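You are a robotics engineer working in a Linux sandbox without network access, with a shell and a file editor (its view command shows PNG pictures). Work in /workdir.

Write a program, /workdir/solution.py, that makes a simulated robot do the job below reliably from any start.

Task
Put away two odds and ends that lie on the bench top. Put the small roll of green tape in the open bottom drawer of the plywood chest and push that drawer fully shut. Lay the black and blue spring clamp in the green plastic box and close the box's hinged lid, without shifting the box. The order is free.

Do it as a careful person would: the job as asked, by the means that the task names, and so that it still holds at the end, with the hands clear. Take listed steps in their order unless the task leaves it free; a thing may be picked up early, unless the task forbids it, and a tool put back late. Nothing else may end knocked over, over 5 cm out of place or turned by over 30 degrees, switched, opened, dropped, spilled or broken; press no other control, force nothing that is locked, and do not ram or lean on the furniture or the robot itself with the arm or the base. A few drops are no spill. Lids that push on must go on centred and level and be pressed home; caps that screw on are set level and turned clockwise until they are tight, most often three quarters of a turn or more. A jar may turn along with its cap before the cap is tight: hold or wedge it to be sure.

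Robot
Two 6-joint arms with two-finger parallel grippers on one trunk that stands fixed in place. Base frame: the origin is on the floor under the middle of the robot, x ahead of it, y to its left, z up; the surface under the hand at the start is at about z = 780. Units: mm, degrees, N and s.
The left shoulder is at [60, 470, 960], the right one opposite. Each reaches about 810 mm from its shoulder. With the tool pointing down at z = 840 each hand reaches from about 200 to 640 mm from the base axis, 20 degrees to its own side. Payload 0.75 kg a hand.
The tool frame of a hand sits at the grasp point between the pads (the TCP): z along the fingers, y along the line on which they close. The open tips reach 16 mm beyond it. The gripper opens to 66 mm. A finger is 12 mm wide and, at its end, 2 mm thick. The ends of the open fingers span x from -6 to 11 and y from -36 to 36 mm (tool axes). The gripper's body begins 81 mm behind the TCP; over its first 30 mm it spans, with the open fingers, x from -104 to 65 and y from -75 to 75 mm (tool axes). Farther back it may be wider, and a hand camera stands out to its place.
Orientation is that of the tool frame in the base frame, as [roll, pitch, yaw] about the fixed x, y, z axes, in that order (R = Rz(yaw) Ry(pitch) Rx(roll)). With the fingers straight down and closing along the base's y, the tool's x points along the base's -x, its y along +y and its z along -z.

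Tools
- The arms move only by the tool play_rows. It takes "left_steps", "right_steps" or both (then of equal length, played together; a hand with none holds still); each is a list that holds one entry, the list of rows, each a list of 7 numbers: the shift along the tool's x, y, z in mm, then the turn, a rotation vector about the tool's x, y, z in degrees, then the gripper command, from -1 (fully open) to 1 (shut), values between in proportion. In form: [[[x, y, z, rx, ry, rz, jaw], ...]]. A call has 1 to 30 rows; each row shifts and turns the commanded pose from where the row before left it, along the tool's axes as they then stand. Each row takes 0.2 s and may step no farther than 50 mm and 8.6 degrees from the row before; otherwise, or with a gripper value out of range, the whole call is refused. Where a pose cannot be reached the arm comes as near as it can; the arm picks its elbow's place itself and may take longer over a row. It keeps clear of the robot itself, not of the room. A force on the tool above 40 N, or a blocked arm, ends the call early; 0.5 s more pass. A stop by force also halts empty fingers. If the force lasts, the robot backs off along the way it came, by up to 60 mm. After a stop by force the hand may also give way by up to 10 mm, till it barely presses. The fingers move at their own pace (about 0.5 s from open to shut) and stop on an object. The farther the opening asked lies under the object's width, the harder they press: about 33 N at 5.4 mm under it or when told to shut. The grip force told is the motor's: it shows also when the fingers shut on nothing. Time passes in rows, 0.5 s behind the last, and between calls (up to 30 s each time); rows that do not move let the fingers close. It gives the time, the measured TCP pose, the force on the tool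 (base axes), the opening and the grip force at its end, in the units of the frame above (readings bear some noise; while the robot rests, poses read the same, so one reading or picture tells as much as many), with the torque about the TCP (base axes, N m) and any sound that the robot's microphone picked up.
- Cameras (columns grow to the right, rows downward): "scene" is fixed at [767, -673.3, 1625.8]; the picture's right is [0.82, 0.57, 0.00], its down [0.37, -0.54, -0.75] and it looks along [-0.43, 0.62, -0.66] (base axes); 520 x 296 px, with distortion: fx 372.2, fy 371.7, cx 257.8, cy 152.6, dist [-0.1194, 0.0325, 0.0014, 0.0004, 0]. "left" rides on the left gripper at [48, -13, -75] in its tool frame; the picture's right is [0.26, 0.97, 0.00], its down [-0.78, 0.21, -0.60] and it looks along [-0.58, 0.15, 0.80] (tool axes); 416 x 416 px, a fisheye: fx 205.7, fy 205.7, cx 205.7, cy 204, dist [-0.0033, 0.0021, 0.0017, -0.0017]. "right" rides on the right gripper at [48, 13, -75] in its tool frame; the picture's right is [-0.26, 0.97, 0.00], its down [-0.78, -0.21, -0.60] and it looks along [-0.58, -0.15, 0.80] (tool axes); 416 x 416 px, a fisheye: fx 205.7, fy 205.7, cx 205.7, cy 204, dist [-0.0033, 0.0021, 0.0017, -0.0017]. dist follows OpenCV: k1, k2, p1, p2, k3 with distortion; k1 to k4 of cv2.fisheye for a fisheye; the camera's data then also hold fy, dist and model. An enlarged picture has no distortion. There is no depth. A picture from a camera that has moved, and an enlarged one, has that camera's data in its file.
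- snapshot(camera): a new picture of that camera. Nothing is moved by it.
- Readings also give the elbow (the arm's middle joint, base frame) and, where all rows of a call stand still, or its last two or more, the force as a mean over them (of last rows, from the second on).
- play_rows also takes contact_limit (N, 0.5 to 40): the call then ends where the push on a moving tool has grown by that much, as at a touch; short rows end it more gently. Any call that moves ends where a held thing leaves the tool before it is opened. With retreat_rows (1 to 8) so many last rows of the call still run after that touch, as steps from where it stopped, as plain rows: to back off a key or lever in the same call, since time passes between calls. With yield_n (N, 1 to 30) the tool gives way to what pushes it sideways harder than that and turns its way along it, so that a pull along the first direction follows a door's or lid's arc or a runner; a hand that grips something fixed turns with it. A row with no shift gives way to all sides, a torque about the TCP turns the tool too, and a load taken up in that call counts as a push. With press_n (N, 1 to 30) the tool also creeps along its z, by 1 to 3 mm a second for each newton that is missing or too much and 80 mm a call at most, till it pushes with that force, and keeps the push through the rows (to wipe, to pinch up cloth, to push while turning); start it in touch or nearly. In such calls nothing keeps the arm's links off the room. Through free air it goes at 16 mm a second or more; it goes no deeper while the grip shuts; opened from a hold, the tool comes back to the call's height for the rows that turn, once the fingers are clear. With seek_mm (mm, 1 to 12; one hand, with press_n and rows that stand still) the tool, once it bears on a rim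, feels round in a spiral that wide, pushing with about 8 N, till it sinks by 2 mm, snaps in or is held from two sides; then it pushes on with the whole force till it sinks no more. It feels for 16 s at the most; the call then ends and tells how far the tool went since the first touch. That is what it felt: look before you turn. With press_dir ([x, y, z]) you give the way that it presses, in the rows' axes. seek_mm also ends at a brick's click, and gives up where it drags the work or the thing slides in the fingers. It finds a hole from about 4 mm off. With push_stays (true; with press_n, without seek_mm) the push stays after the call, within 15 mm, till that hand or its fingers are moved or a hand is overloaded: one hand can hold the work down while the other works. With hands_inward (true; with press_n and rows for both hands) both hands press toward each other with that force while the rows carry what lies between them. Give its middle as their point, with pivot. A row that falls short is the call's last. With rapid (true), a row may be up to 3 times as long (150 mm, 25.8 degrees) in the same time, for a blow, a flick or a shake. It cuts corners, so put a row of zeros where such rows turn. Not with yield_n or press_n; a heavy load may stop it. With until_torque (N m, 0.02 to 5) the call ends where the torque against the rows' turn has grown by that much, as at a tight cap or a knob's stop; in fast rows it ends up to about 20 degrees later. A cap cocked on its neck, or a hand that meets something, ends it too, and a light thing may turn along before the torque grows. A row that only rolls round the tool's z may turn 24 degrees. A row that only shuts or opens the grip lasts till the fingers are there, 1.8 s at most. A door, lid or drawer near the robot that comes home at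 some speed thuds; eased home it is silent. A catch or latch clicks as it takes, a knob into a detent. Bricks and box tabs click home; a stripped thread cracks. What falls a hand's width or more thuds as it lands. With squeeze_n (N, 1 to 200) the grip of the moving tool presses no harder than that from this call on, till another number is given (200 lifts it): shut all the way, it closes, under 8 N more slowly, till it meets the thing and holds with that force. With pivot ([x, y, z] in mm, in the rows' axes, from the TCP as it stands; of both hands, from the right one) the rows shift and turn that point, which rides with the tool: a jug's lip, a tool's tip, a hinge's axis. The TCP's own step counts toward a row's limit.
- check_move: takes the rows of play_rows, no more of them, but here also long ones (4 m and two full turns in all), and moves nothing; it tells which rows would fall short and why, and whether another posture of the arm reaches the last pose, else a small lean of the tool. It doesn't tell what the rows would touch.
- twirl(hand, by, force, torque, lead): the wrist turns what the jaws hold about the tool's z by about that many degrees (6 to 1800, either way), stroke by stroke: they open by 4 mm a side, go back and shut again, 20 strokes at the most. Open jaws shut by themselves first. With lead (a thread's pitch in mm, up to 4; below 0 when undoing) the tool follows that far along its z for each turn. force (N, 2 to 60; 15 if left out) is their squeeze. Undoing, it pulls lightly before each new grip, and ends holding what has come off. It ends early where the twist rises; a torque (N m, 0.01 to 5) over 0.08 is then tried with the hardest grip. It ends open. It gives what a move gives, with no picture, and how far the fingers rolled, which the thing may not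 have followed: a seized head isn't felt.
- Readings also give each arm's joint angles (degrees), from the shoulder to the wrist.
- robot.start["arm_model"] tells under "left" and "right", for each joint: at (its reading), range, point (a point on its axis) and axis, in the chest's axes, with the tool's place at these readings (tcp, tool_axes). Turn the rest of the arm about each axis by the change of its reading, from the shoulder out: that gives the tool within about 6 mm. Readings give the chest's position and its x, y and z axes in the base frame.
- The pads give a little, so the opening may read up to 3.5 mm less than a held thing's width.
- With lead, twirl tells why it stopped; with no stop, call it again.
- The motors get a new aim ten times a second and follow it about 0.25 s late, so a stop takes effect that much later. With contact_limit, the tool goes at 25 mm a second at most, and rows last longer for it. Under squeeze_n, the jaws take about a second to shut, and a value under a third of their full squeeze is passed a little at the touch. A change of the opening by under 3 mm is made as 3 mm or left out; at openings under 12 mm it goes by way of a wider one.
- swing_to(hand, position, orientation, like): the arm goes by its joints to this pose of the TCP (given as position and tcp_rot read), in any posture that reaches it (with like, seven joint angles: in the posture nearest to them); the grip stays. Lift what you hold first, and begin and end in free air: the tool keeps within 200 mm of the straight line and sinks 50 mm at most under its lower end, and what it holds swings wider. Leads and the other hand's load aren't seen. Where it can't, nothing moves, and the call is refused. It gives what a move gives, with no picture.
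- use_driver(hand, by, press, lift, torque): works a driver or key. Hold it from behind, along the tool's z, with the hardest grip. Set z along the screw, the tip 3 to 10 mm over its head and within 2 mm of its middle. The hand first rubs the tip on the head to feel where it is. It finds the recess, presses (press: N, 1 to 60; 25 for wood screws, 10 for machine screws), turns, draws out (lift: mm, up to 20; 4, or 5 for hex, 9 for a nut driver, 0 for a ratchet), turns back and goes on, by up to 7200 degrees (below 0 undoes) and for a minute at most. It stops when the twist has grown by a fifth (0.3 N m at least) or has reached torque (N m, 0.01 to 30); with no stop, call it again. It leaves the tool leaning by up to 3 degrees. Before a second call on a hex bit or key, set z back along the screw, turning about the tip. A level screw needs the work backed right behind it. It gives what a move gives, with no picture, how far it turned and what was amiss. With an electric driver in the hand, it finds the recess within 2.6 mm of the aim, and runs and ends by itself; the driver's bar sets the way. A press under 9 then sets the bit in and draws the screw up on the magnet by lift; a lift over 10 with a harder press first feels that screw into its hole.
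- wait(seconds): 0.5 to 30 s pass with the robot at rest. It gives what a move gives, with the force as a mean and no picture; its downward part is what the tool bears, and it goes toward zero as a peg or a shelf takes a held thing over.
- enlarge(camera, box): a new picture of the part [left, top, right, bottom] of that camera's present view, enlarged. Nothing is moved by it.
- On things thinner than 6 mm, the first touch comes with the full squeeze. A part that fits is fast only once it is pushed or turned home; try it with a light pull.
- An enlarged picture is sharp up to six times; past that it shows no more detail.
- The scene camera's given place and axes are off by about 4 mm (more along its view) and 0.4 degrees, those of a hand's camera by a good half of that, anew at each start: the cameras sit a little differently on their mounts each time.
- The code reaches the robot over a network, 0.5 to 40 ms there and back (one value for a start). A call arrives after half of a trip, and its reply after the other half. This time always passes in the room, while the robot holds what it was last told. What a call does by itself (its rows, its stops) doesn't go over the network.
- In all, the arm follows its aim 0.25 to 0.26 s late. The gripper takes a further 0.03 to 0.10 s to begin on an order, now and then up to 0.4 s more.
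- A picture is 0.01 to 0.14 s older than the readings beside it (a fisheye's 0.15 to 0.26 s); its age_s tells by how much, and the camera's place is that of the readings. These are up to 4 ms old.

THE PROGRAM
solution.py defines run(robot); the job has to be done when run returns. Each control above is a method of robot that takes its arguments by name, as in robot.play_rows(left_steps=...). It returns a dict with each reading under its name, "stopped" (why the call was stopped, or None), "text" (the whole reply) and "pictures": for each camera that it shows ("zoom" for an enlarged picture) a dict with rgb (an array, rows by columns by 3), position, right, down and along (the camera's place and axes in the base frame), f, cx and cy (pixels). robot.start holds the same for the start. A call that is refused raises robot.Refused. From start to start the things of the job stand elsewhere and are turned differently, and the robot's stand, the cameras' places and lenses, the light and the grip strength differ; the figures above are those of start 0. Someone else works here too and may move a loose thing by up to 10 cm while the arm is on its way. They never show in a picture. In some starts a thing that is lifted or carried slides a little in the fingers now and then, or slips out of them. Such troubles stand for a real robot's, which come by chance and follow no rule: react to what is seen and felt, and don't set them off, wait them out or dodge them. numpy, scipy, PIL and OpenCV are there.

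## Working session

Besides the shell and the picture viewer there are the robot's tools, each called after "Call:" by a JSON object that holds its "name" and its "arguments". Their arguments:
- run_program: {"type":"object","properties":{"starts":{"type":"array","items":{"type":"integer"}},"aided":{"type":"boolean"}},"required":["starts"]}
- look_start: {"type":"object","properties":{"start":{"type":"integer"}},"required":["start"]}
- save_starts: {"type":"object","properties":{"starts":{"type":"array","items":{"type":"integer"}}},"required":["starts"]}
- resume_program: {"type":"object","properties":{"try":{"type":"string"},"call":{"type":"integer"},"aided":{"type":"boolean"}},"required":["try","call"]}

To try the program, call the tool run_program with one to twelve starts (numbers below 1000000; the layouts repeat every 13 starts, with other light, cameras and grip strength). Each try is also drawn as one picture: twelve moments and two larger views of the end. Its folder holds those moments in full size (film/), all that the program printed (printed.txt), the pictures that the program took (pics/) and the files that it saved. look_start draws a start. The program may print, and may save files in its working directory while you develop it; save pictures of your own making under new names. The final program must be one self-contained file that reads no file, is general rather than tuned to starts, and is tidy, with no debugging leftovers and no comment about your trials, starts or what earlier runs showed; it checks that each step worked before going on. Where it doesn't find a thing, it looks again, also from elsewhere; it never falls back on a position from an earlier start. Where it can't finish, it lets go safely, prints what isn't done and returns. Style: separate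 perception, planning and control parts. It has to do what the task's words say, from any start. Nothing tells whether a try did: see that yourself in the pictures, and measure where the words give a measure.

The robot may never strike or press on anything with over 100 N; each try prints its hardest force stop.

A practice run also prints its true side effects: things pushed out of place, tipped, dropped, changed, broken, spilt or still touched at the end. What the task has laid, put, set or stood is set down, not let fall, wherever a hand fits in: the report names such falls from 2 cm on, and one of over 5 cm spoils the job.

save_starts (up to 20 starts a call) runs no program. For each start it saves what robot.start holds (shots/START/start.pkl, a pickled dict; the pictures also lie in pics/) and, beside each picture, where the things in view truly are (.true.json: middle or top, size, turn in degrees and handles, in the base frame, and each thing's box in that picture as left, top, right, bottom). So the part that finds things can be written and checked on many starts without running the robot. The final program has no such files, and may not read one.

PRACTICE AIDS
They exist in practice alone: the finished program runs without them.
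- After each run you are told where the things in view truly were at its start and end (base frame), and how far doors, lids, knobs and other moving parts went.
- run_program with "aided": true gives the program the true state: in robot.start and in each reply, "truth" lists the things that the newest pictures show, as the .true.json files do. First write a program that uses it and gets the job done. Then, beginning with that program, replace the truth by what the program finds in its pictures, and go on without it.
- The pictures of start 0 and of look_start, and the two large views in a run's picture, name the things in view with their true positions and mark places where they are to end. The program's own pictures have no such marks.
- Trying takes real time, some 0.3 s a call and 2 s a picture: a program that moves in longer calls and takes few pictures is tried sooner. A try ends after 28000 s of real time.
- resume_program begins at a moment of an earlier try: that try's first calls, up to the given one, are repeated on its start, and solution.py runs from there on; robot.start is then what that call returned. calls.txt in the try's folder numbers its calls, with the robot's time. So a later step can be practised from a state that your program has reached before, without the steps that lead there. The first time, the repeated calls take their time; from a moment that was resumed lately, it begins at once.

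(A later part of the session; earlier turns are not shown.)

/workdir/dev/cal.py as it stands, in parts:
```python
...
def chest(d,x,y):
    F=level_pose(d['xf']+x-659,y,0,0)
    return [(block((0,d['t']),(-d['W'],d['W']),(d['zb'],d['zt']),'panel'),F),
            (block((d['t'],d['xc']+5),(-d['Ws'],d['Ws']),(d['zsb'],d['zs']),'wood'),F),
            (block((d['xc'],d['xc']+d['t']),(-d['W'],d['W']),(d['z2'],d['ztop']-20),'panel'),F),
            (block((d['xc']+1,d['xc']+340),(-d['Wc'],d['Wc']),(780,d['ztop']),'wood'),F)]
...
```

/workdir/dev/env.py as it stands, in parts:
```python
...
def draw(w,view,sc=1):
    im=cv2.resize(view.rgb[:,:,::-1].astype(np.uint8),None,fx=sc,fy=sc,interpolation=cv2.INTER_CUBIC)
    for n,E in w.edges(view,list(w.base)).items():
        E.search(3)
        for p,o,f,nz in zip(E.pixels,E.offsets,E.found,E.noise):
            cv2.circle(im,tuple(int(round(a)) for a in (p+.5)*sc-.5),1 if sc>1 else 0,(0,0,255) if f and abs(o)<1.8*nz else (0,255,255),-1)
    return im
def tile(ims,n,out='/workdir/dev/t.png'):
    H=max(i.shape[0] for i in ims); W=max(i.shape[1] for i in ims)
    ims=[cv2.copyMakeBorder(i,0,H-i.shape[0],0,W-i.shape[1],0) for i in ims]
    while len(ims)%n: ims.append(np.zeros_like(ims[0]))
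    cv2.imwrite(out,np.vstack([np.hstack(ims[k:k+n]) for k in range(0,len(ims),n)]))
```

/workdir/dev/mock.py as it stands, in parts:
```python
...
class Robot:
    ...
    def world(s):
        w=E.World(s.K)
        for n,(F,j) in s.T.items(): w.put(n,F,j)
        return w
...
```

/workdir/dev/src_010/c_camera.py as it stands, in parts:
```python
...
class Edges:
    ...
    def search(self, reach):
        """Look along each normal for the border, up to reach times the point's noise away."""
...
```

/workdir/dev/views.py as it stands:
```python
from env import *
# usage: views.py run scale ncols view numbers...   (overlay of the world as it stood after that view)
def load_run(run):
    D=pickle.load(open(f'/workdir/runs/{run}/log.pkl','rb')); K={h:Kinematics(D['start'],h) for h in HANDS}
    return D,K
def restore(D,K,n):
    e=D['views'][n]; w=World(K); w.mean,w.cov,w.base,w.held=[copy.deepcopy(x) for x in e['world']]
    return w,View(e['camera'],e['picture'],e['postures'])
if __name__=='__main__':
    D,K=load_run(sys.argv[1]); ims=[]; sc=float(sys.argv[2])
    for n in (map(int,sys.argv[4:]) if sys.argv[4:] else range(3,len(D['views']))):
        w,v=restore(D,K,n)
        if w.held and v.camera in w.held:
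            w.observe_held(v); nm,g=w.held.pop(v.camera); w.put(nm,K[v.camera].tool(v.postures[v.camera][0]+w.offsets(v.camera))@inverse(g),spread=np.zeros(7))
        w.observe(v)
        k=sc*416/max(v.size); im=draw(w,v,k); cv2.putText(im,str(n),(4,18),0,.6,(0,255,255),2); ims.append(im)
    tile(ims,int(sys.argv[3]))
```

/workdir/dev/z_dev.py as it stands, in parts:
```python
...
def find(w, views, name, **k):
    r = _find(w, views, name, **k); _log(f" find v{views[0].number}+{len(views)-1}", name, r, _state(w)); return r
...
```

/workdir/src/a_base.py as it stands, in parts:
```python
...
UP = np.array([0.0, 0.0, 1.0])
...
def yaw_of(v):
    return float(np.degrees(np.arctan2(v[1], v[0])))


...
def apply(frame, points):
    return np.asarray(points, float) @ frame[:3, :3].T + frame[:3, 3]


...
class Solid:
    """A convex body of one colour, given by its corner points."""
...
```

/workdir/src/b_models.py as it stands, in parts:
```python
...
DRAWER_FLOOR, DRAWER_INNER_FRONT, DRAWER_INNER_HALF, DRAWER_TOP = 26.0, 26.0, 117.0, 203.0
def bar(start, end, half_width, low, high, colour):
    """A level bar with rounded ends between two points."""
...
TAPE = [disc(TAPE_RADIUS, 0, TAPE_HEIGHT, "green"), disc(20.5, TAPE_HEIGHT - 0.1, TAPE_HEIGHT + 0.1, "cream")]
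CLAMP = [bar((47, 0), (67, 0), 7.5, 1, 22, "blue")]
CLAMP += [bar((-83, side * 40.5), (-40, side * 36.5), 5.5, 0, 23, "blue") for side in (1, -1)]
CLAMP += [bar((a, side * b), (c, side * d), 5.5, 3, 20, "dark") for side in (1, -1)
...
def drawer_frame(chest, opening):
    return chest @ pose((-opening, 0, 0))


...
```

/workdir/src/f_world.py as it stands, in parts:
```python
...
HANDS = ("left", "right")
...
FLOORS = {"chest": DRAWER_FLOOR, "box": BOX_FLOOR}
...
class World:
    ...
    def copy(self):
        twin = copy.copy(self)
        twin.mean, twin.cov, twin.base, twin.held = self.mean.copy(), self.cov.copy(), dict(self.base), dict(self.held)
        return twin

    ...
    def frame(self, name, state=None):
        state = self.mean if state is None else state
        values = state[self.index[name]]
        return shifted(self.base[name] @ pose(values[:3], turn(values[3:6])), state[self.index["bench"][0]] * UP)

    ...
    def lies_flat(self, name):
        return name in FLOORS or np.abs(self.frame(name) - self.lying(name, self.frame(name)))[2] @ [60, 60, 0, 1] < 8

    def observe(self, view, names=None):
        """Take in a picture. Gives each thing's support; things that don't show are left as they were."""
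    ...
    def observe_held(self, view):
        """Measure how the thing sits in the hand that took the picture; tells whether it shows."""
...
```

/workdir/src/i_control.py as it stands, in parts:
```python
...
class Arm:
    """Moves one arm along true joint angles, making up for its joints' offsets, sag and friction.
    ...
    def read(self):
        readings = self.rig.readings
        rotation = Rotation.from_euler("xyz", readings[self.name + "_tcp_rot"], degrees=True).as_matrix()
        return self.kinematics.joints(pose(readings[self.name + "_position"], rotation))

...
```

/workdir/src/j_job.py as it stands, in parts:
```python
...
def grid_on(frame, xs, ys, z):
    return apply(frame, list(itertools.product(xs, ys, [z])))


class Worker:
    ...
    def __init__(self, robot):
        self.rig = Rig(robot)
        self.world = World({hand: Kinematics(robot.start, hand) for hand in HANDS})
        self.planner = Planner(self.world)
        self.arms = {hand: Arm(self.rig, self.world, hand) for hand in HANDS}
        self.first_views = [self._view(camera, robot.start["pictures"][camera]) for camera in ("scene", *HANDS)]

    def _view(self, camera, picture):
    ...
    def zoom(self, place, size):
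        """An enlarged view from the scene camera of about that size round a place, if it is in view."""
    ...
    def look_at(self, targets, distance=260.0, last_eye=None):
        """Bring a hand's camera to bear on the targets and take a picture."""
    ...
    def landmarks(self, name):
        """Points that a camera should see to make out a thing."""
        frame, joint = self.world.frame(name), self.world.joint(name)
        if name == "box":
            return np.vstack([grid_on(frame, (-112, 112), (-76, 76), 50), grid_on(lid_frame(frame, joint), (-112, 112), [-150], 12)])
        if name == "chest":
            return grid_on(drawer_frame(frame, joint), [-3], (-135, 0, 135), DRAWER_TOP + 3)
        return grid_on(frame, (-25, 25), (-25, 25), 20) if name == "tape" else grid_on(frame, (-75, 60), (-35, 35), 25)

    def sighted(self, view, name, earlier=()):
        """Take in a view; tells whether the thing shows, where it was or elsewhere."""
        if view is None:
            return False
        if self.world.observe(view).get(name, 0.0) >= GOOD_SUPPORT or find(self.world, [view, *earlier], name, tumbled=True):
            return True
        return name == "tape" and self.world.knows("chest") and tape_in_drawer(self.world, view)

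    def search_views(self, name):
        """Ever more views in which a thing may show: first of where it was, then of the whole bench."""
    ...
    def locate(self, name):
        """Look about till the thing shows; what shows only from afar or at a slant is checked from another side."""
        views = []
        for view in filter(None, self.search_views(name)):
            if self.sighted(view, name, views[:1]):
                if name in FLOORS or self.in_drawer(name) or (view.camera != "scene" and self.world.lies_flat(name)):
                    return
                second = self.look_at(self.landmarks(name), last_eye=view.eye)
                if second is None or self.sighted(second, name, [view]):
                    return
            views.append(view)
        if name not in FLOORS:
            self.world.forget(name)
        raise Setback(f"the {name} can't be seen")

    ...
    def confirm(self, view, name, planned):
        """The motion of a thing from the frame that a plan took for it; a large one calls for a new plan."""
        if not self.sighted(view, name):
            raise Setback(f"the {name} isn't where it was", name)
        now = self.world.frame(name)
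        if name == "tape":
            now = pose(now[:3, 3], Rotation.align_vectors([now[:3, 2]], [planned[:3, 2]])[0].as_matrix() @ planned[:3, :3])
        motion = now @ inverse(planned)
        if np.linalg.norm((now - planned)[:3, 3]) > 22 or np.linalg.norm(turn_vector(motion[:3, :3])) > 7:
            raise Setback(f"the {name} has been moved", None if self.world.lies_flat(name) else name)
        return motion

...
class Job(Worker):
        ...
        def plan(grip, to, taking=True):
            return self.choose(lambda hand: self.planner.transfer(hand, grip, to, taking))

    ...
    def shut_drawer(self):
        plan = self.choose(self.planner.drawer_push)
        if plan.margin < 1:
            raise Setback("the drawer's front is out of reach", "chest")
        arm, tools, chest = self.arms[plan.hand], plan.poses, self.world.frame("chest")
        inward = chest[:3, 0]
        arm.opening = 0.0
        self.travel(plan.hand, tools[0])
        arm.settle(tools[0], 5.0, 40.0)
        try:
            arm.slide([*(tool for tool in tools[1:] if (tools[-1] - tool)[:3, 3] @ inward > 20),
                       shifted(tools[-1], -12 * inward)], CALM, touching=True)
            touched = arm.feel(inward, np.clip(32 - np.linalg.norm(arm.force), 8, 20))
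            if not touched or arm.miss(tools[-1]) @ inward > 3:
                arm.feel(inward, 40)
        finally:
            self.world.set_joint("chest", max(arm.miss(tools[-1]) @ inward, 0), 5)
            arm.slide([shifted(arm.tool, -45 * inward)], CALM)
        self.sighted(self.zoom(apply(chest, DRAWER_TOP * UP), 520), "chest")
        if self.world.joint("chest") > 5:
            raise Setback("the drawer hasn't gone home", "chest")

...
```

View /workdir/dev/t25.png

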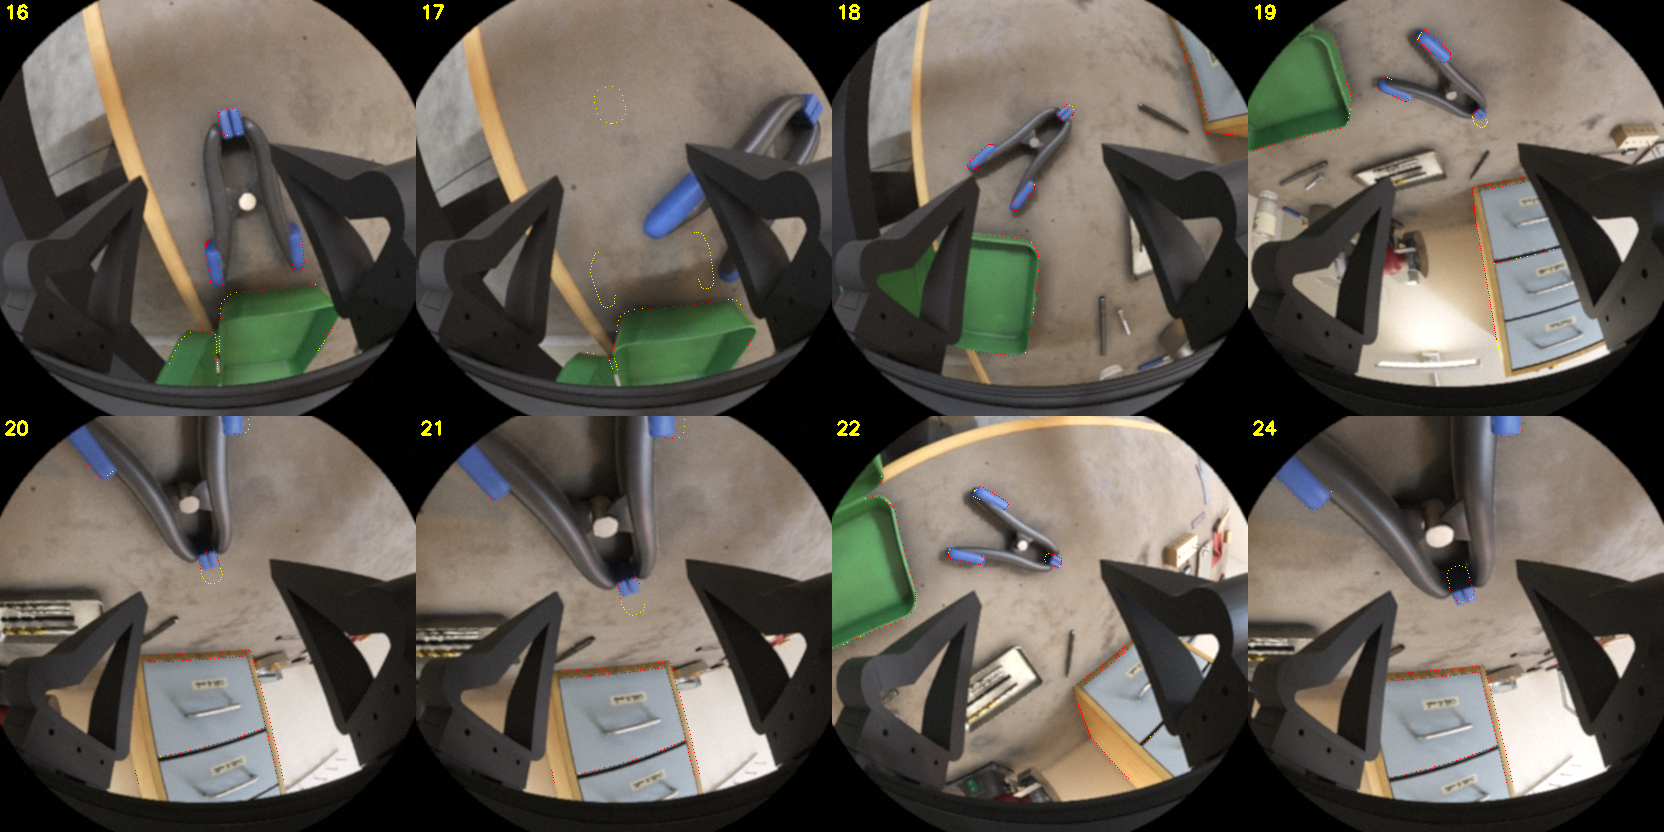

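View /workdir/dev/t18.png

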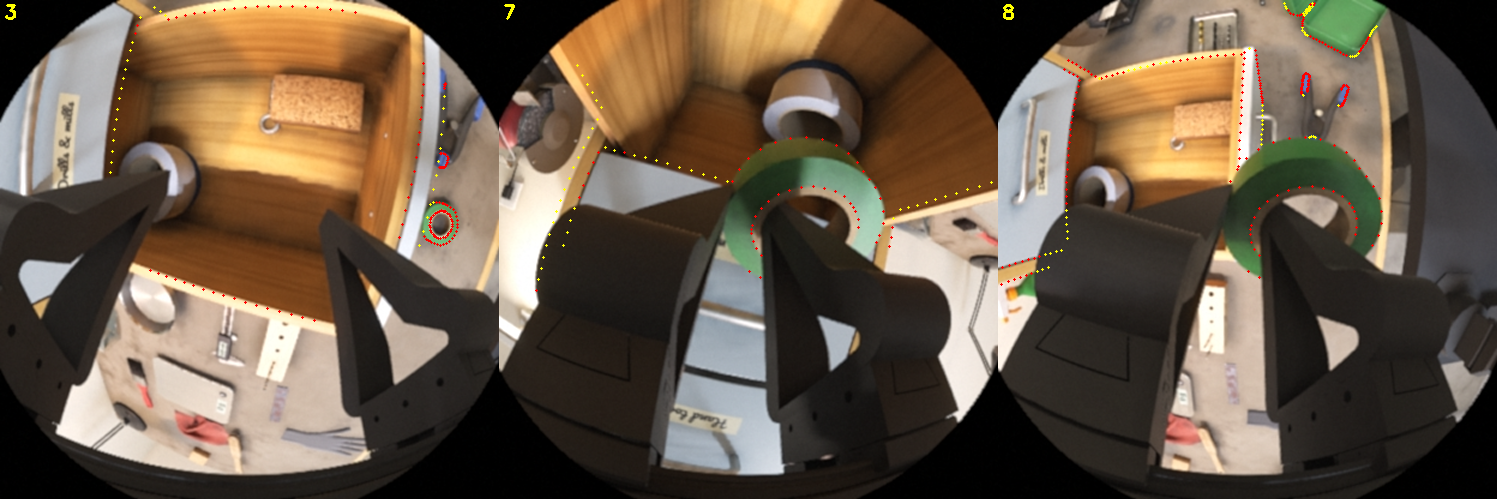

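```bash
cd /workdir/dev; export OMP_NUM_THREADS=1; awk '/SHUT_DRAWER/{p=1} p' ../runs/013_start21/log.txt | grep "obs\|find\|SETB\|held" | cut -c1-170 | head -16; cat > t9.py <<'E'
from views import *
D,K=load_run('013_start25'); ims=[]
for n,c in ((16,(232,125)),(18,(232,115)),(21,(212,165)),(24,(214,170))):
    w,v=restore(D,K,n); im=v.rgb[c[1]-40:c[1]+40,c[0]-40:c[0]+40]
    b=cv2.GaussianBlur(im,(0,0),.8); lin=b@np.float32((-.5,-.5,1)); rat=lin/(b.max(2)+25)
    col=np.vstack([np.clip(im*1.3,0,255),np.repeat(np.clip(60+lin*2,0,255)[...,None],3,2),np.repeat(np.clip(60+rat*400,0,255)[...,None],3,2)])
    ims.append(cv2.resize(col,None,fx=3.5,fy=3.5,interpolation=cv2.INTER_CUBIC))
cv2.imwrite('t.png',np.clip(np.hstack(ims),0,255).astype(np.uint8)[...,::-1])
E
python t9.py
```

```text
[27 76s]  obs v9 scene {'ch': 0.04, 'bo': 0.91, 'cl': 0.86}  ch(759,101,778,0d,j0.0) bo(364,-375,778,-49d,j106.6) cl(264,-99,778,-67d)
[27 76s]  find v9+0 chest False  ch(759,101,778,0d,j0.0) bo(364,-375,778,-49d,j106.6) cl(264,-99,778,-67d)
[30 90s]  obs v10 right {'cl': 0.07}  ch(759,101,778,0d,j0.0) bo(364,-375,778,-49d,j106.6) cl(264,-99,778,-67d)
[30 90s]  find v10+0 clamp True  ch(759,101,778,0d,j0.0) bo(364,-375,778,-49d,j106.6) cl(268,-117,778,-89d)
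[30 90s] SETBACK the clamp has been moved
[32 94s]  obs v11 right {'cl': 0.0}  ch(759,101,778,0d,j0.0) bo(364,-375,778,-49d,j106.6) cl(268,-117,778,-89d)
[32 94s]  find v11+0 clamp True  ch(759,101,778,0d,j0.0) bo(364,-375,778,-49d,j106.6) cl(259,-158,778,-127d)
[32 94s] SETBACK the clamp has been moved
[34 99s]  obs v12 right {'bo': 0.53, 'cl': 0.89}  ch(760,102,778,0d,j0.0) bo(367,-376,778,-49d,j106.6) cl(257,-156,778,-127d)
[36 101s]  obs v13 right {'bo': 0.64, 'cl': 0.87}  ch(760,102,778,0d,j0.0) bo(367,-376,778,-49d,j106.6) cl(257,-156,778,-127d)
[40 106s]  held v14 True [-0.1  1.3  4.1] [-0.3 -1.7  0.2]
[42 114s]  held v15 True [ 0.2 -0.2 -0.1] [ 0.2 -0.7 -0.1]
[42 114s]  obs v15 right {'bo': 0.83}  ch(760,103,779,0d,j0.0) bo(367,-372,779,-49d,j106.4)
[48 127s]  obs v16 right {'bo': 0.8, 'cl': 0.97}  ch(760,103,779,0d,j0.0) bo(367,-372,779,-49d,j106.4) cl(365,-364,783,132d)
[51 136s]  obs v17 right {'bo': 0.94}  ch(761,105,779,0d,j0.0) bo(369,-370,779,-49d,j106.1)
[56 153s]  obs v18 right {'ch': 0.81, 'bo': 1.0}  ch(760,105,780,0d,j-4.4) bo(370,-369,780,-49d,j3.8)
```

View /workdir/dev/t.png

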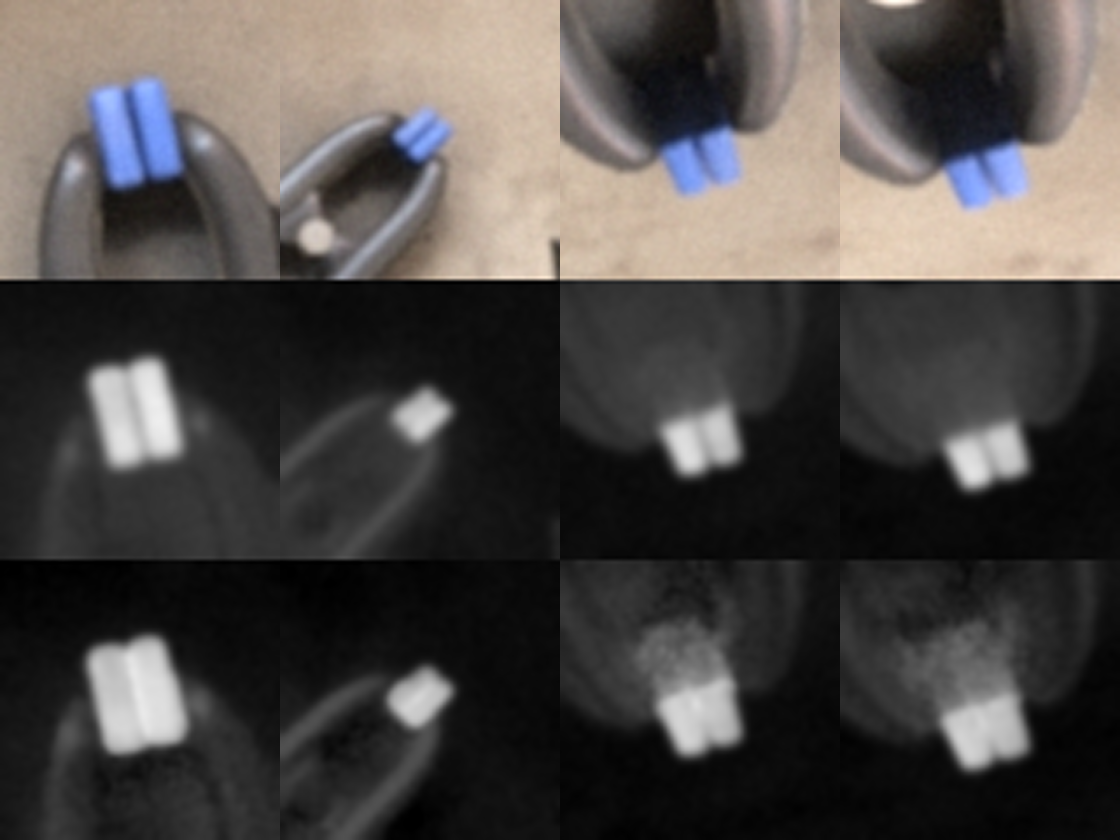

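```bash
cd /workdir/dev; export OMP_NUM_THREADS=1; grep -H "scene {'ch" ../runs/013_*/log.txt | cut -c9-130 | sed 's/log.txt//' | awk '{print $1,$4,$7}' | tr '\n' ';'; cat > t10.py <<'E'
from views import *
import re
ims=[]
for r in sys.argv[1:]:
    D,K=load_run(r); n=[i for i,e in enumerate(D['views']) if e['camera']=='scene' and i>0][0]
    w,v=restore(D,K,n); s=w.observe(v); im=draw(w,v,416/max(v.size)); cv2.putText(im,f"{r} {s.get('chest',-1):.2f}",(4,18),0,.6,(0,255,255),2); ims.append(im)
tile(ims,4)
E
python t10.py 013_start21 013_start25 013_start13 013_start16
```

```text
013_start13/:[28 v9 0.81,;013_start14/:[35 v11 0.02,;013_start15/:[30 v9 0.96,;013_start16/:[40 v13 0.25,;013_start17/:[30 v9 1.0,;013_start18/:[41 v18 0.11,;013_start19/:[31 v10 0.46,;013_start20/:[29 v9 0.59,;013_start21/:[27 v9 0.04,;013_start22/:[31 v9 0.02,;013_start23/:[32 v10 0.81,;013_start25/:[29 v9 0.5,;
```

View /workdir/dev/t.png

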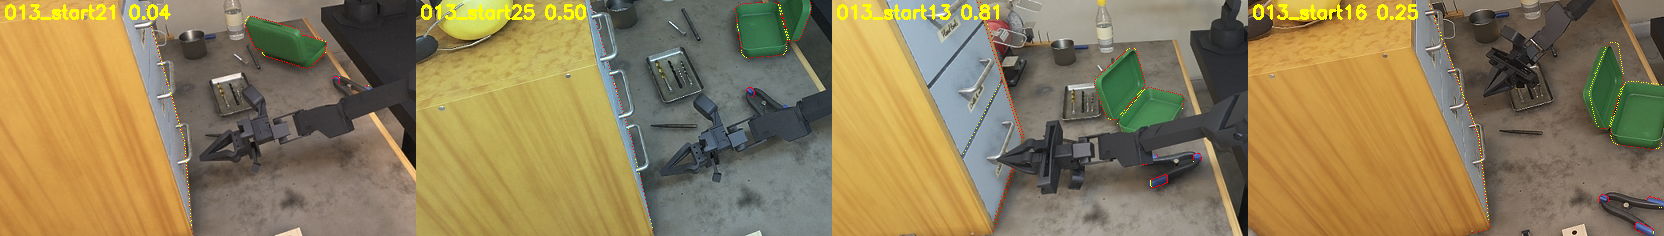

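```bash
cd /workdir/dev; export OMP_NUM_THREADS=1; cat > sup.py <<'E'
import sys,glob,re,ast,collections
out=collections.defaultdict(list)
for pat in sys.argv[1:]:
  for f in sorted(glob.glob(f'/workdir/runs/{pat}*/log.txt')):
    stage=None; shut=False; rel=False
    for l in open(f):
        m=re.match(r'\[.*?\] ([A-Z_]{4,})',l)
        if m and m[1] in('TAKE','SET_DOWN','SHUT_DRAWER','TIP_LID','PRESS_LID','LOCATE'): stage=m[1]; rel=False; shut|=stage=='SHUT_DRAWER'
        if 'opening' in l and stage=='SET_DOWN': rel=True
        m=re.search(r'obs (v\d+) (\w+) (\{.*?\})',l)
        if m and stage:
            s=ast.literal_eval(m[3]); k={'TAKE':'cl' if shut else 'ta','SET_DOWN':('cl' if rel else 'bo') if shut else 'ta' if rel else 'ch','TIP_LID':'bo','PRESS_LID':'bo','SHUT_DRAWER':'ch'}.get(stage)
            if k: out[stage+('+' if rel else ''),k].append((s.get(k,-1),f.split('/')[-2].replace('start',''),m[1]))
            if stage=='SHUT_DRAWER': stage=None
for k,v in out.items():
    v.sort(); print(k,len(v),'median',v[len(v)//2][0],' '.join(f'{a}@{b}{c}' for a,b,c in v[:9] if a<.7))
E
python sup.py 010 012 013
```

```text
('TAKE', 'ta') 53 median 0.94 0.0@013_16v5 0.0@013_23v4 0.02@013_14v5 0.06@010_9v4 0.06@013_16v6 0.11@013_19v4 0.54@010_9v5
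('SET_DOWN', 'ch') 30 median 0.71 0.47@013_18v7 0.48@013_18v13 0.49@013_18v10 0.51@013_18v16 0.53@010_5v6 0.56@013_21v7 0.58@010_6v8 0.58@013_19v8 0.61@013_14v9
('TAKE', 'cl') 73 median 0.86 -1@012_7v10 0.0@013_21v11 0.0@013_25v17 0.04@010_10v34 0.07@013_21v10 0.11@010_8v8 0.15@010_10v25 0.15@010_10v33 0.16@010_10v13
('SET_DOWN', 'bo') 26 median 0.72 0.5@013_17v13 0.5@013_25v26 0.57@010_11v12 0.67@010_1v10 0.67@013_16v23 0.68@013_23v14 0.69@010_3v20 0.69@013_13v15
('SET_DOWN+', 'cl') 30 median 0.92 
('TIP_LID', 'bo') 26 median 0.87 0.41@013_16v25 0.64@012_9v15 0.65@010_3v22 0.68@010_1v12 0.69@010_9v14
('PRESS_LID', 'bo') 26 median 0.88 
('SHUT_DRAWER', 'ch') 18 median 0.66 0.0@012_7v9 0.02@013_14v11 0.02@013_22v9 0.04@013_21v9 0.11@013_18v18 0.25@013_16v13 0.46@013_19v10 0.5@013_25v9 0.59@013_20v9
('SET_DOWN+', 'ta') 1 median 1.0 
```

```bash
cd /workdir/dev; export OMP_NUM_THREADS=1; cat > many.py <<'E'
from views import *
# usage: many.py scale ncols 013_17v13 ...
ims=[]; sc=float(sys.argv[1])
for a in sys.argv[3:]:
    r,n=a.split('v'); D,K=load_run(r.replace('_','_start')); w,v=restore(D,K,int(n))
    if v.camera in w.held: w.observe_held(v)
    s=w.observe(v); im=draw(w,v,sc*416/max(v.size)); cv2.putText(im,a+' '+' '.join(f'{k[:2]}{x:.2f}' for k,x in s.items()),(4,18),0,.55,(0,255,255),2); ims.append(im)
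tile(ims,int(sys.argv[2]))
E
python many.py 1.25 3 013_17v13 013_25v26 013_16v25 013_21v7 013_19v8 013_16v23; grep -A6 "v25 " ../runs/013_start16/log.txt | cut -c1-160 | head
```

```text
[83 244s]  obs v25 right {'ch': 1.0, 'bo': 0.41}  ch(748,-152,782,-0d,j-1.7) bo(317,-224,782,-118d,j95.4)
[83 244s]  find v25+0 box True  ch(748,-152,782,-0d,j-1.8) bo(323,-225,782,-117d,j103.3)
[84 247s]   r to [ 449. -290.  941.] miss [-1.  -0.5 -0.2] F [ 1. -0.  6.] w0.0 d517 
[86 257s]   r to [ 293. -210.  917.] miss [ 2.2 -0.8  2.5] F [ 1.  0. -9.] w0.0 d389 
[86 257s] PRESS_LID
[86 257s]  plan lid_press left margin 24 merit -18 at [ 288. -174.  866.] tilt 39  
[86 257s]  plan lid_press right margin 31 merit 27 at [ 284. -203.  869.] tilt 2  
```

View /workdir/dev/t.png

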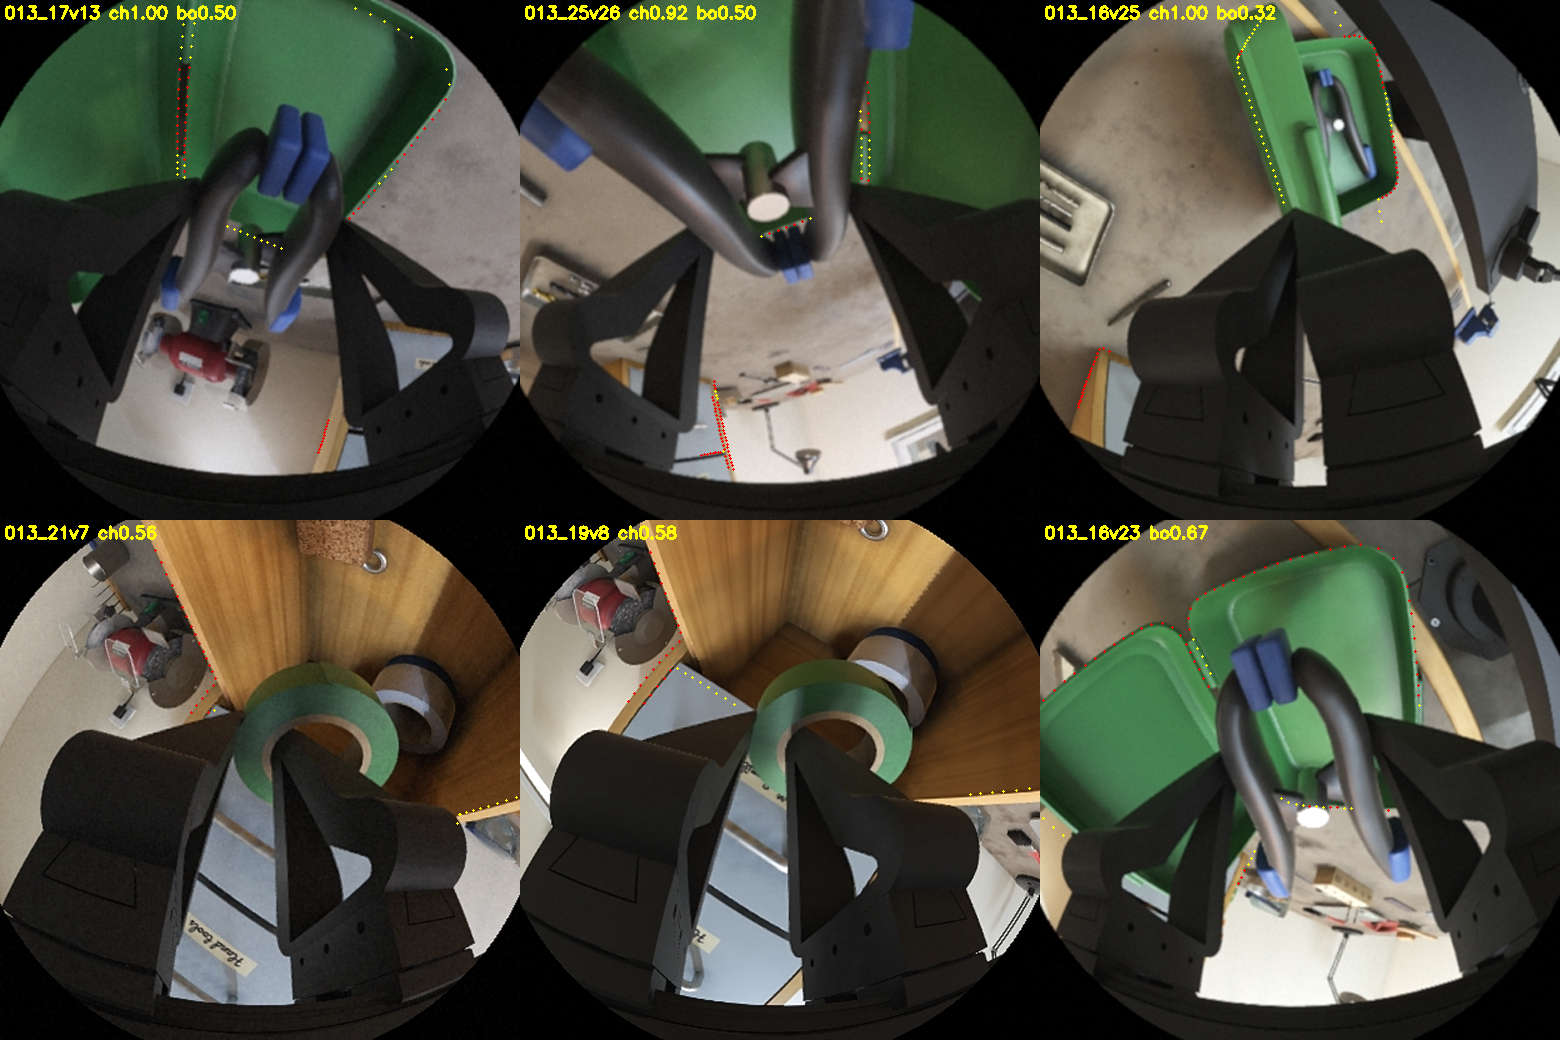

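```bash
cd /workdir; cp -r src dev/src_013; cat > dev/ed.py <<'E'
def sub(f,a,b):
    f='/workdir/src/'+f; s=open(f).read(); assert s.count(a)==1,(f,a,s.count(a)); open(f,'w').write(s.replace(a,b))
E
cd dev; cat > t11.py <<'E'
from views import *
import glob,re
# support of the clamp in all views where the world knew it, for variants of the jaw pad
def wedge(x0,x1,hw,top,low,xb):
    return Solid(np.vstack([[(x,y,top) for x in (x0,x1-1) for y in(-hw+1,hw-1)],[(x,y,top-2) for x in (x0+1.5,x1) for y in(-hw,hw)],[(x,y,low) for x in (xb,x1) for y in(-hw,hw)]]),'blue')
V={'old':CLAMP[0],'w47':wedge(47,67,7.5,22,1,65),'w49':wedge(49,67,7,23,1,65),'w48b':wedge(48,66,7,23,0,58)}
res={k:[] for k in V}; tags=[]
for r in sorted(glob.glob('/workdir/runs/01[23]_*')):
    r=r.split('/')[-1]; D,K=load_run(r)
    for n,e in enumerate(D['views']):
        if 'clamp' not in e['world'][2] or e['camera']=='scene' or n<3: continue
        w,v=restore(D,K,n)
        if np.linalg.norm(w.frame('clamp')[:3,3]-v.eye)>300 or not w.lies_flat('clamp'): continue
        row={}
        for k,s in V.items():
            CLAMP[0]=s; t=w.copy(); row[k]=t.observe(v,['clamp']).get('clamp')
        if None in row.values() or max(row.values())<.45: continue
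        tags.append(r[:3]+r[9:].join('_v')+str(n))
        for k in V: res[k].append(row[k])
for k,a in res.items(): a=np.array(a); print(k,len(a),'mean %.3f'%a.mean(),np.percentile(a,[0,5,10,25,50]).round(2).tolist(),[tags[i] for i in a.argsort()[:5]])
E
export OMP_NUM_THREADS=1; time python t11.py
```

```text
old 97 mean 0.845 [0.43, 0.55, 0.65, 0.82, 0.89] ['013_13v11', '013_15v6', '013_22v4', '013_22v6', '013_15v5']
w47 97 mean 0.878 [0.4, 0.71, 0.78, 0.84, 0.89] ['013_13v11', '013_16v6', '013_13v10', '013_22v6', '013_15v6']
w49 97 mean 0.848 [0.43, 0.67, 0.76, 0.82, 0.86] ['013_13v11', '012_7v10', '013_16v6', '013_13v10', '012_4v14']
w48b 97 mean 0.867 [0.34, 0.67, 0.76, 0.84, 0.89] ['012_7v10', '013_13v11', '013_16v6', '013_22v6', '013_15v6']
real	0m23.810s
user	0m23.346s
sys	0m0.148s
```

```bash
cd /workdir/dev; export OMP_NUM_THREADS=1; python - <<'E'
from ed import sub
sub('b_models.py','''CLAMP = [bar((47, 0), (67, 0), 7.5, 1, 22, "blue")]
''','''# The jaws' pad is a wedge here, as its inner face lies in deep shade.
CLAMP = [Solid([(x, side * y, z) for side in (1, -1) for x, y, z in
                ((47, 6.5, 22), (66, 6.5, 22), (48.5, 7.5, 20), (67, 7.5, 20), (65, 7.5, 1), (67, 7.5, 1))], "blue")]
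''')
sub('j_job.py','''        self.arms = {hand: Arm(self.rig, self.world, hand) for hand in HANDS}
''','''        self.arms = {hand: Arm(self.rig, self.world, hand) for hand in HANDS}
        self.fresh = None  # a holder that has just been located
''')
sub('j_job.py','''        views = []
        for view in filter(None, self.search_views(name)):
            if self.sighted(view, name, views[:1]):
                if name in FLOORS or''','''        views = []
        for view in filter(None, self.search_views(name)):
            if self.sighted(view, name, views[:1]):
                self.fresh = name if name in FLOORS else None
                if name in FLOORS or''')
sub('j_job.py','''a large one calls for a new plan."""
        if not self.sighted(view, name):
            raise''','''a large one calls for a new plan.

        Little of a holder shows from close by, so one that has just been located needn't show again."""
        fresh, self.fresh = self.fresh, None
        if not self.sighted(view, name) and name != fresh:
            raise''')
sub('j_job.py','''        self.sighted(self.zoom(apply(chest, DRAWER_TOP * UP), 520), "chest")
''','''        self.sighted(self.look_at(self.landmarks("chest"), 300), "chest")
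''')
sub('j_job.py','''        arm, tools, chest = self.arms[plan.hand], plan.poses, self.world.frame("chest")
        inward = chest[:3, 0]
''','''        arm, tools, inward = self.arms[plan.hand], plan.poses, self.world.frame("chest")[:3, 0]
''')
sub('j_job.py','''            return grid_on(drawer_frame(frame, joint), [-3], (-135, 0, 135), DRAWER_TOP + 3)
''','''            return np.vstack([grid_on(drawer_frame(frame, joint), [-3], (-135, 0, 135), z) for z in (40, DRAWER_TOP + 3)])
''')
E
cat > t12.py <<'E'
from views import *
D,K=load_run('013_start25'); w,v=restore(D,K,17)
print(find(w,[v],'clamp',tumbled=True), w.frame('clamp')[:3,2:].T, yaw_of(w.frame('clamp')[:3,0]))
for n in (18,19,20,21):
    v=restore(D,K,n)[1]; print(n,w.observe(v),w.frame('clamp')[:3,3])
D,K=load_run('010_start10')
for n in (13,25,33,34):
    w,v=restore(D,K,n); print(n,find(w,[v],'clamp',tumbled=True), w.frame('clamp')[:3,2:].T.round(2).tolist(), yaw_of(w.frame('clamp')[:3,0]), w.observe(v))
E
python t12.py; cd ..; sh dev/build.sh dev; cd dev; python mock.py 3 | tail -2
```

```text
True [[  0.   -0.1   1. ]
 [464.8  42.1 779.2]] 37.6598922200765
18 {'chest': np.float64(1.0), 'box': np.float64(0.8928571428571429), 'clamp': np.float64(0.8426966292134831)} [465.6  42.2 781.1]
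19 {'chest': np.float64(0.6758241758241759), 'box': np.float64(0.9361702127659575), 'clamp': np.float64(0.8787878787878788)} [465.6  42.4 780.2]
20 {'chest': np.float64(0.9370629370629371), 'clamp': np.float64(0.9215686274509803)} [467.3  42.8 779.1]
21 {'chest': np.float64(0.9831932773109243), 'clamp': np.float64(0.7857142857142857)} [467.4  42.6 778.8]
13 False [[0.0, 0.0, 1.0], [403.27, 78.59, 776.87]] -113.29955575561232 {'box': np.float64(0.75), 'clamp': np.float64(0.25882352941176473)}
25 False [[0.0, 0.0, 1.0], [404.18, 77.7, 776.32]] -112.72736711861417 {'box': np.float64(0.8214285714285714), 'clamp': np.float64(0.22784810126582278)}
33 False [[0.0, 0.0, 1.0], [404.02, 77.84, 776.36]] -112.6642486790516 {'box': np.float64(0.8421052631578947), 'clamp': np.float64(0.2631578947368421)}
34 True [[-0.06, -0.45, 0.89], [415.63, 68.39, 807.9]] -123.87100772950014 {'chest': np.float64(1.0), 'box': np.float64(0.9043478260869565), 'clamp': np.float64(0.9791666666666666)}
2096 solution.py
3 tape in True drawer 0 clamp in True lid 0 {'gap': (10, 'right', 140)} 66s /tmp/mock4221
```

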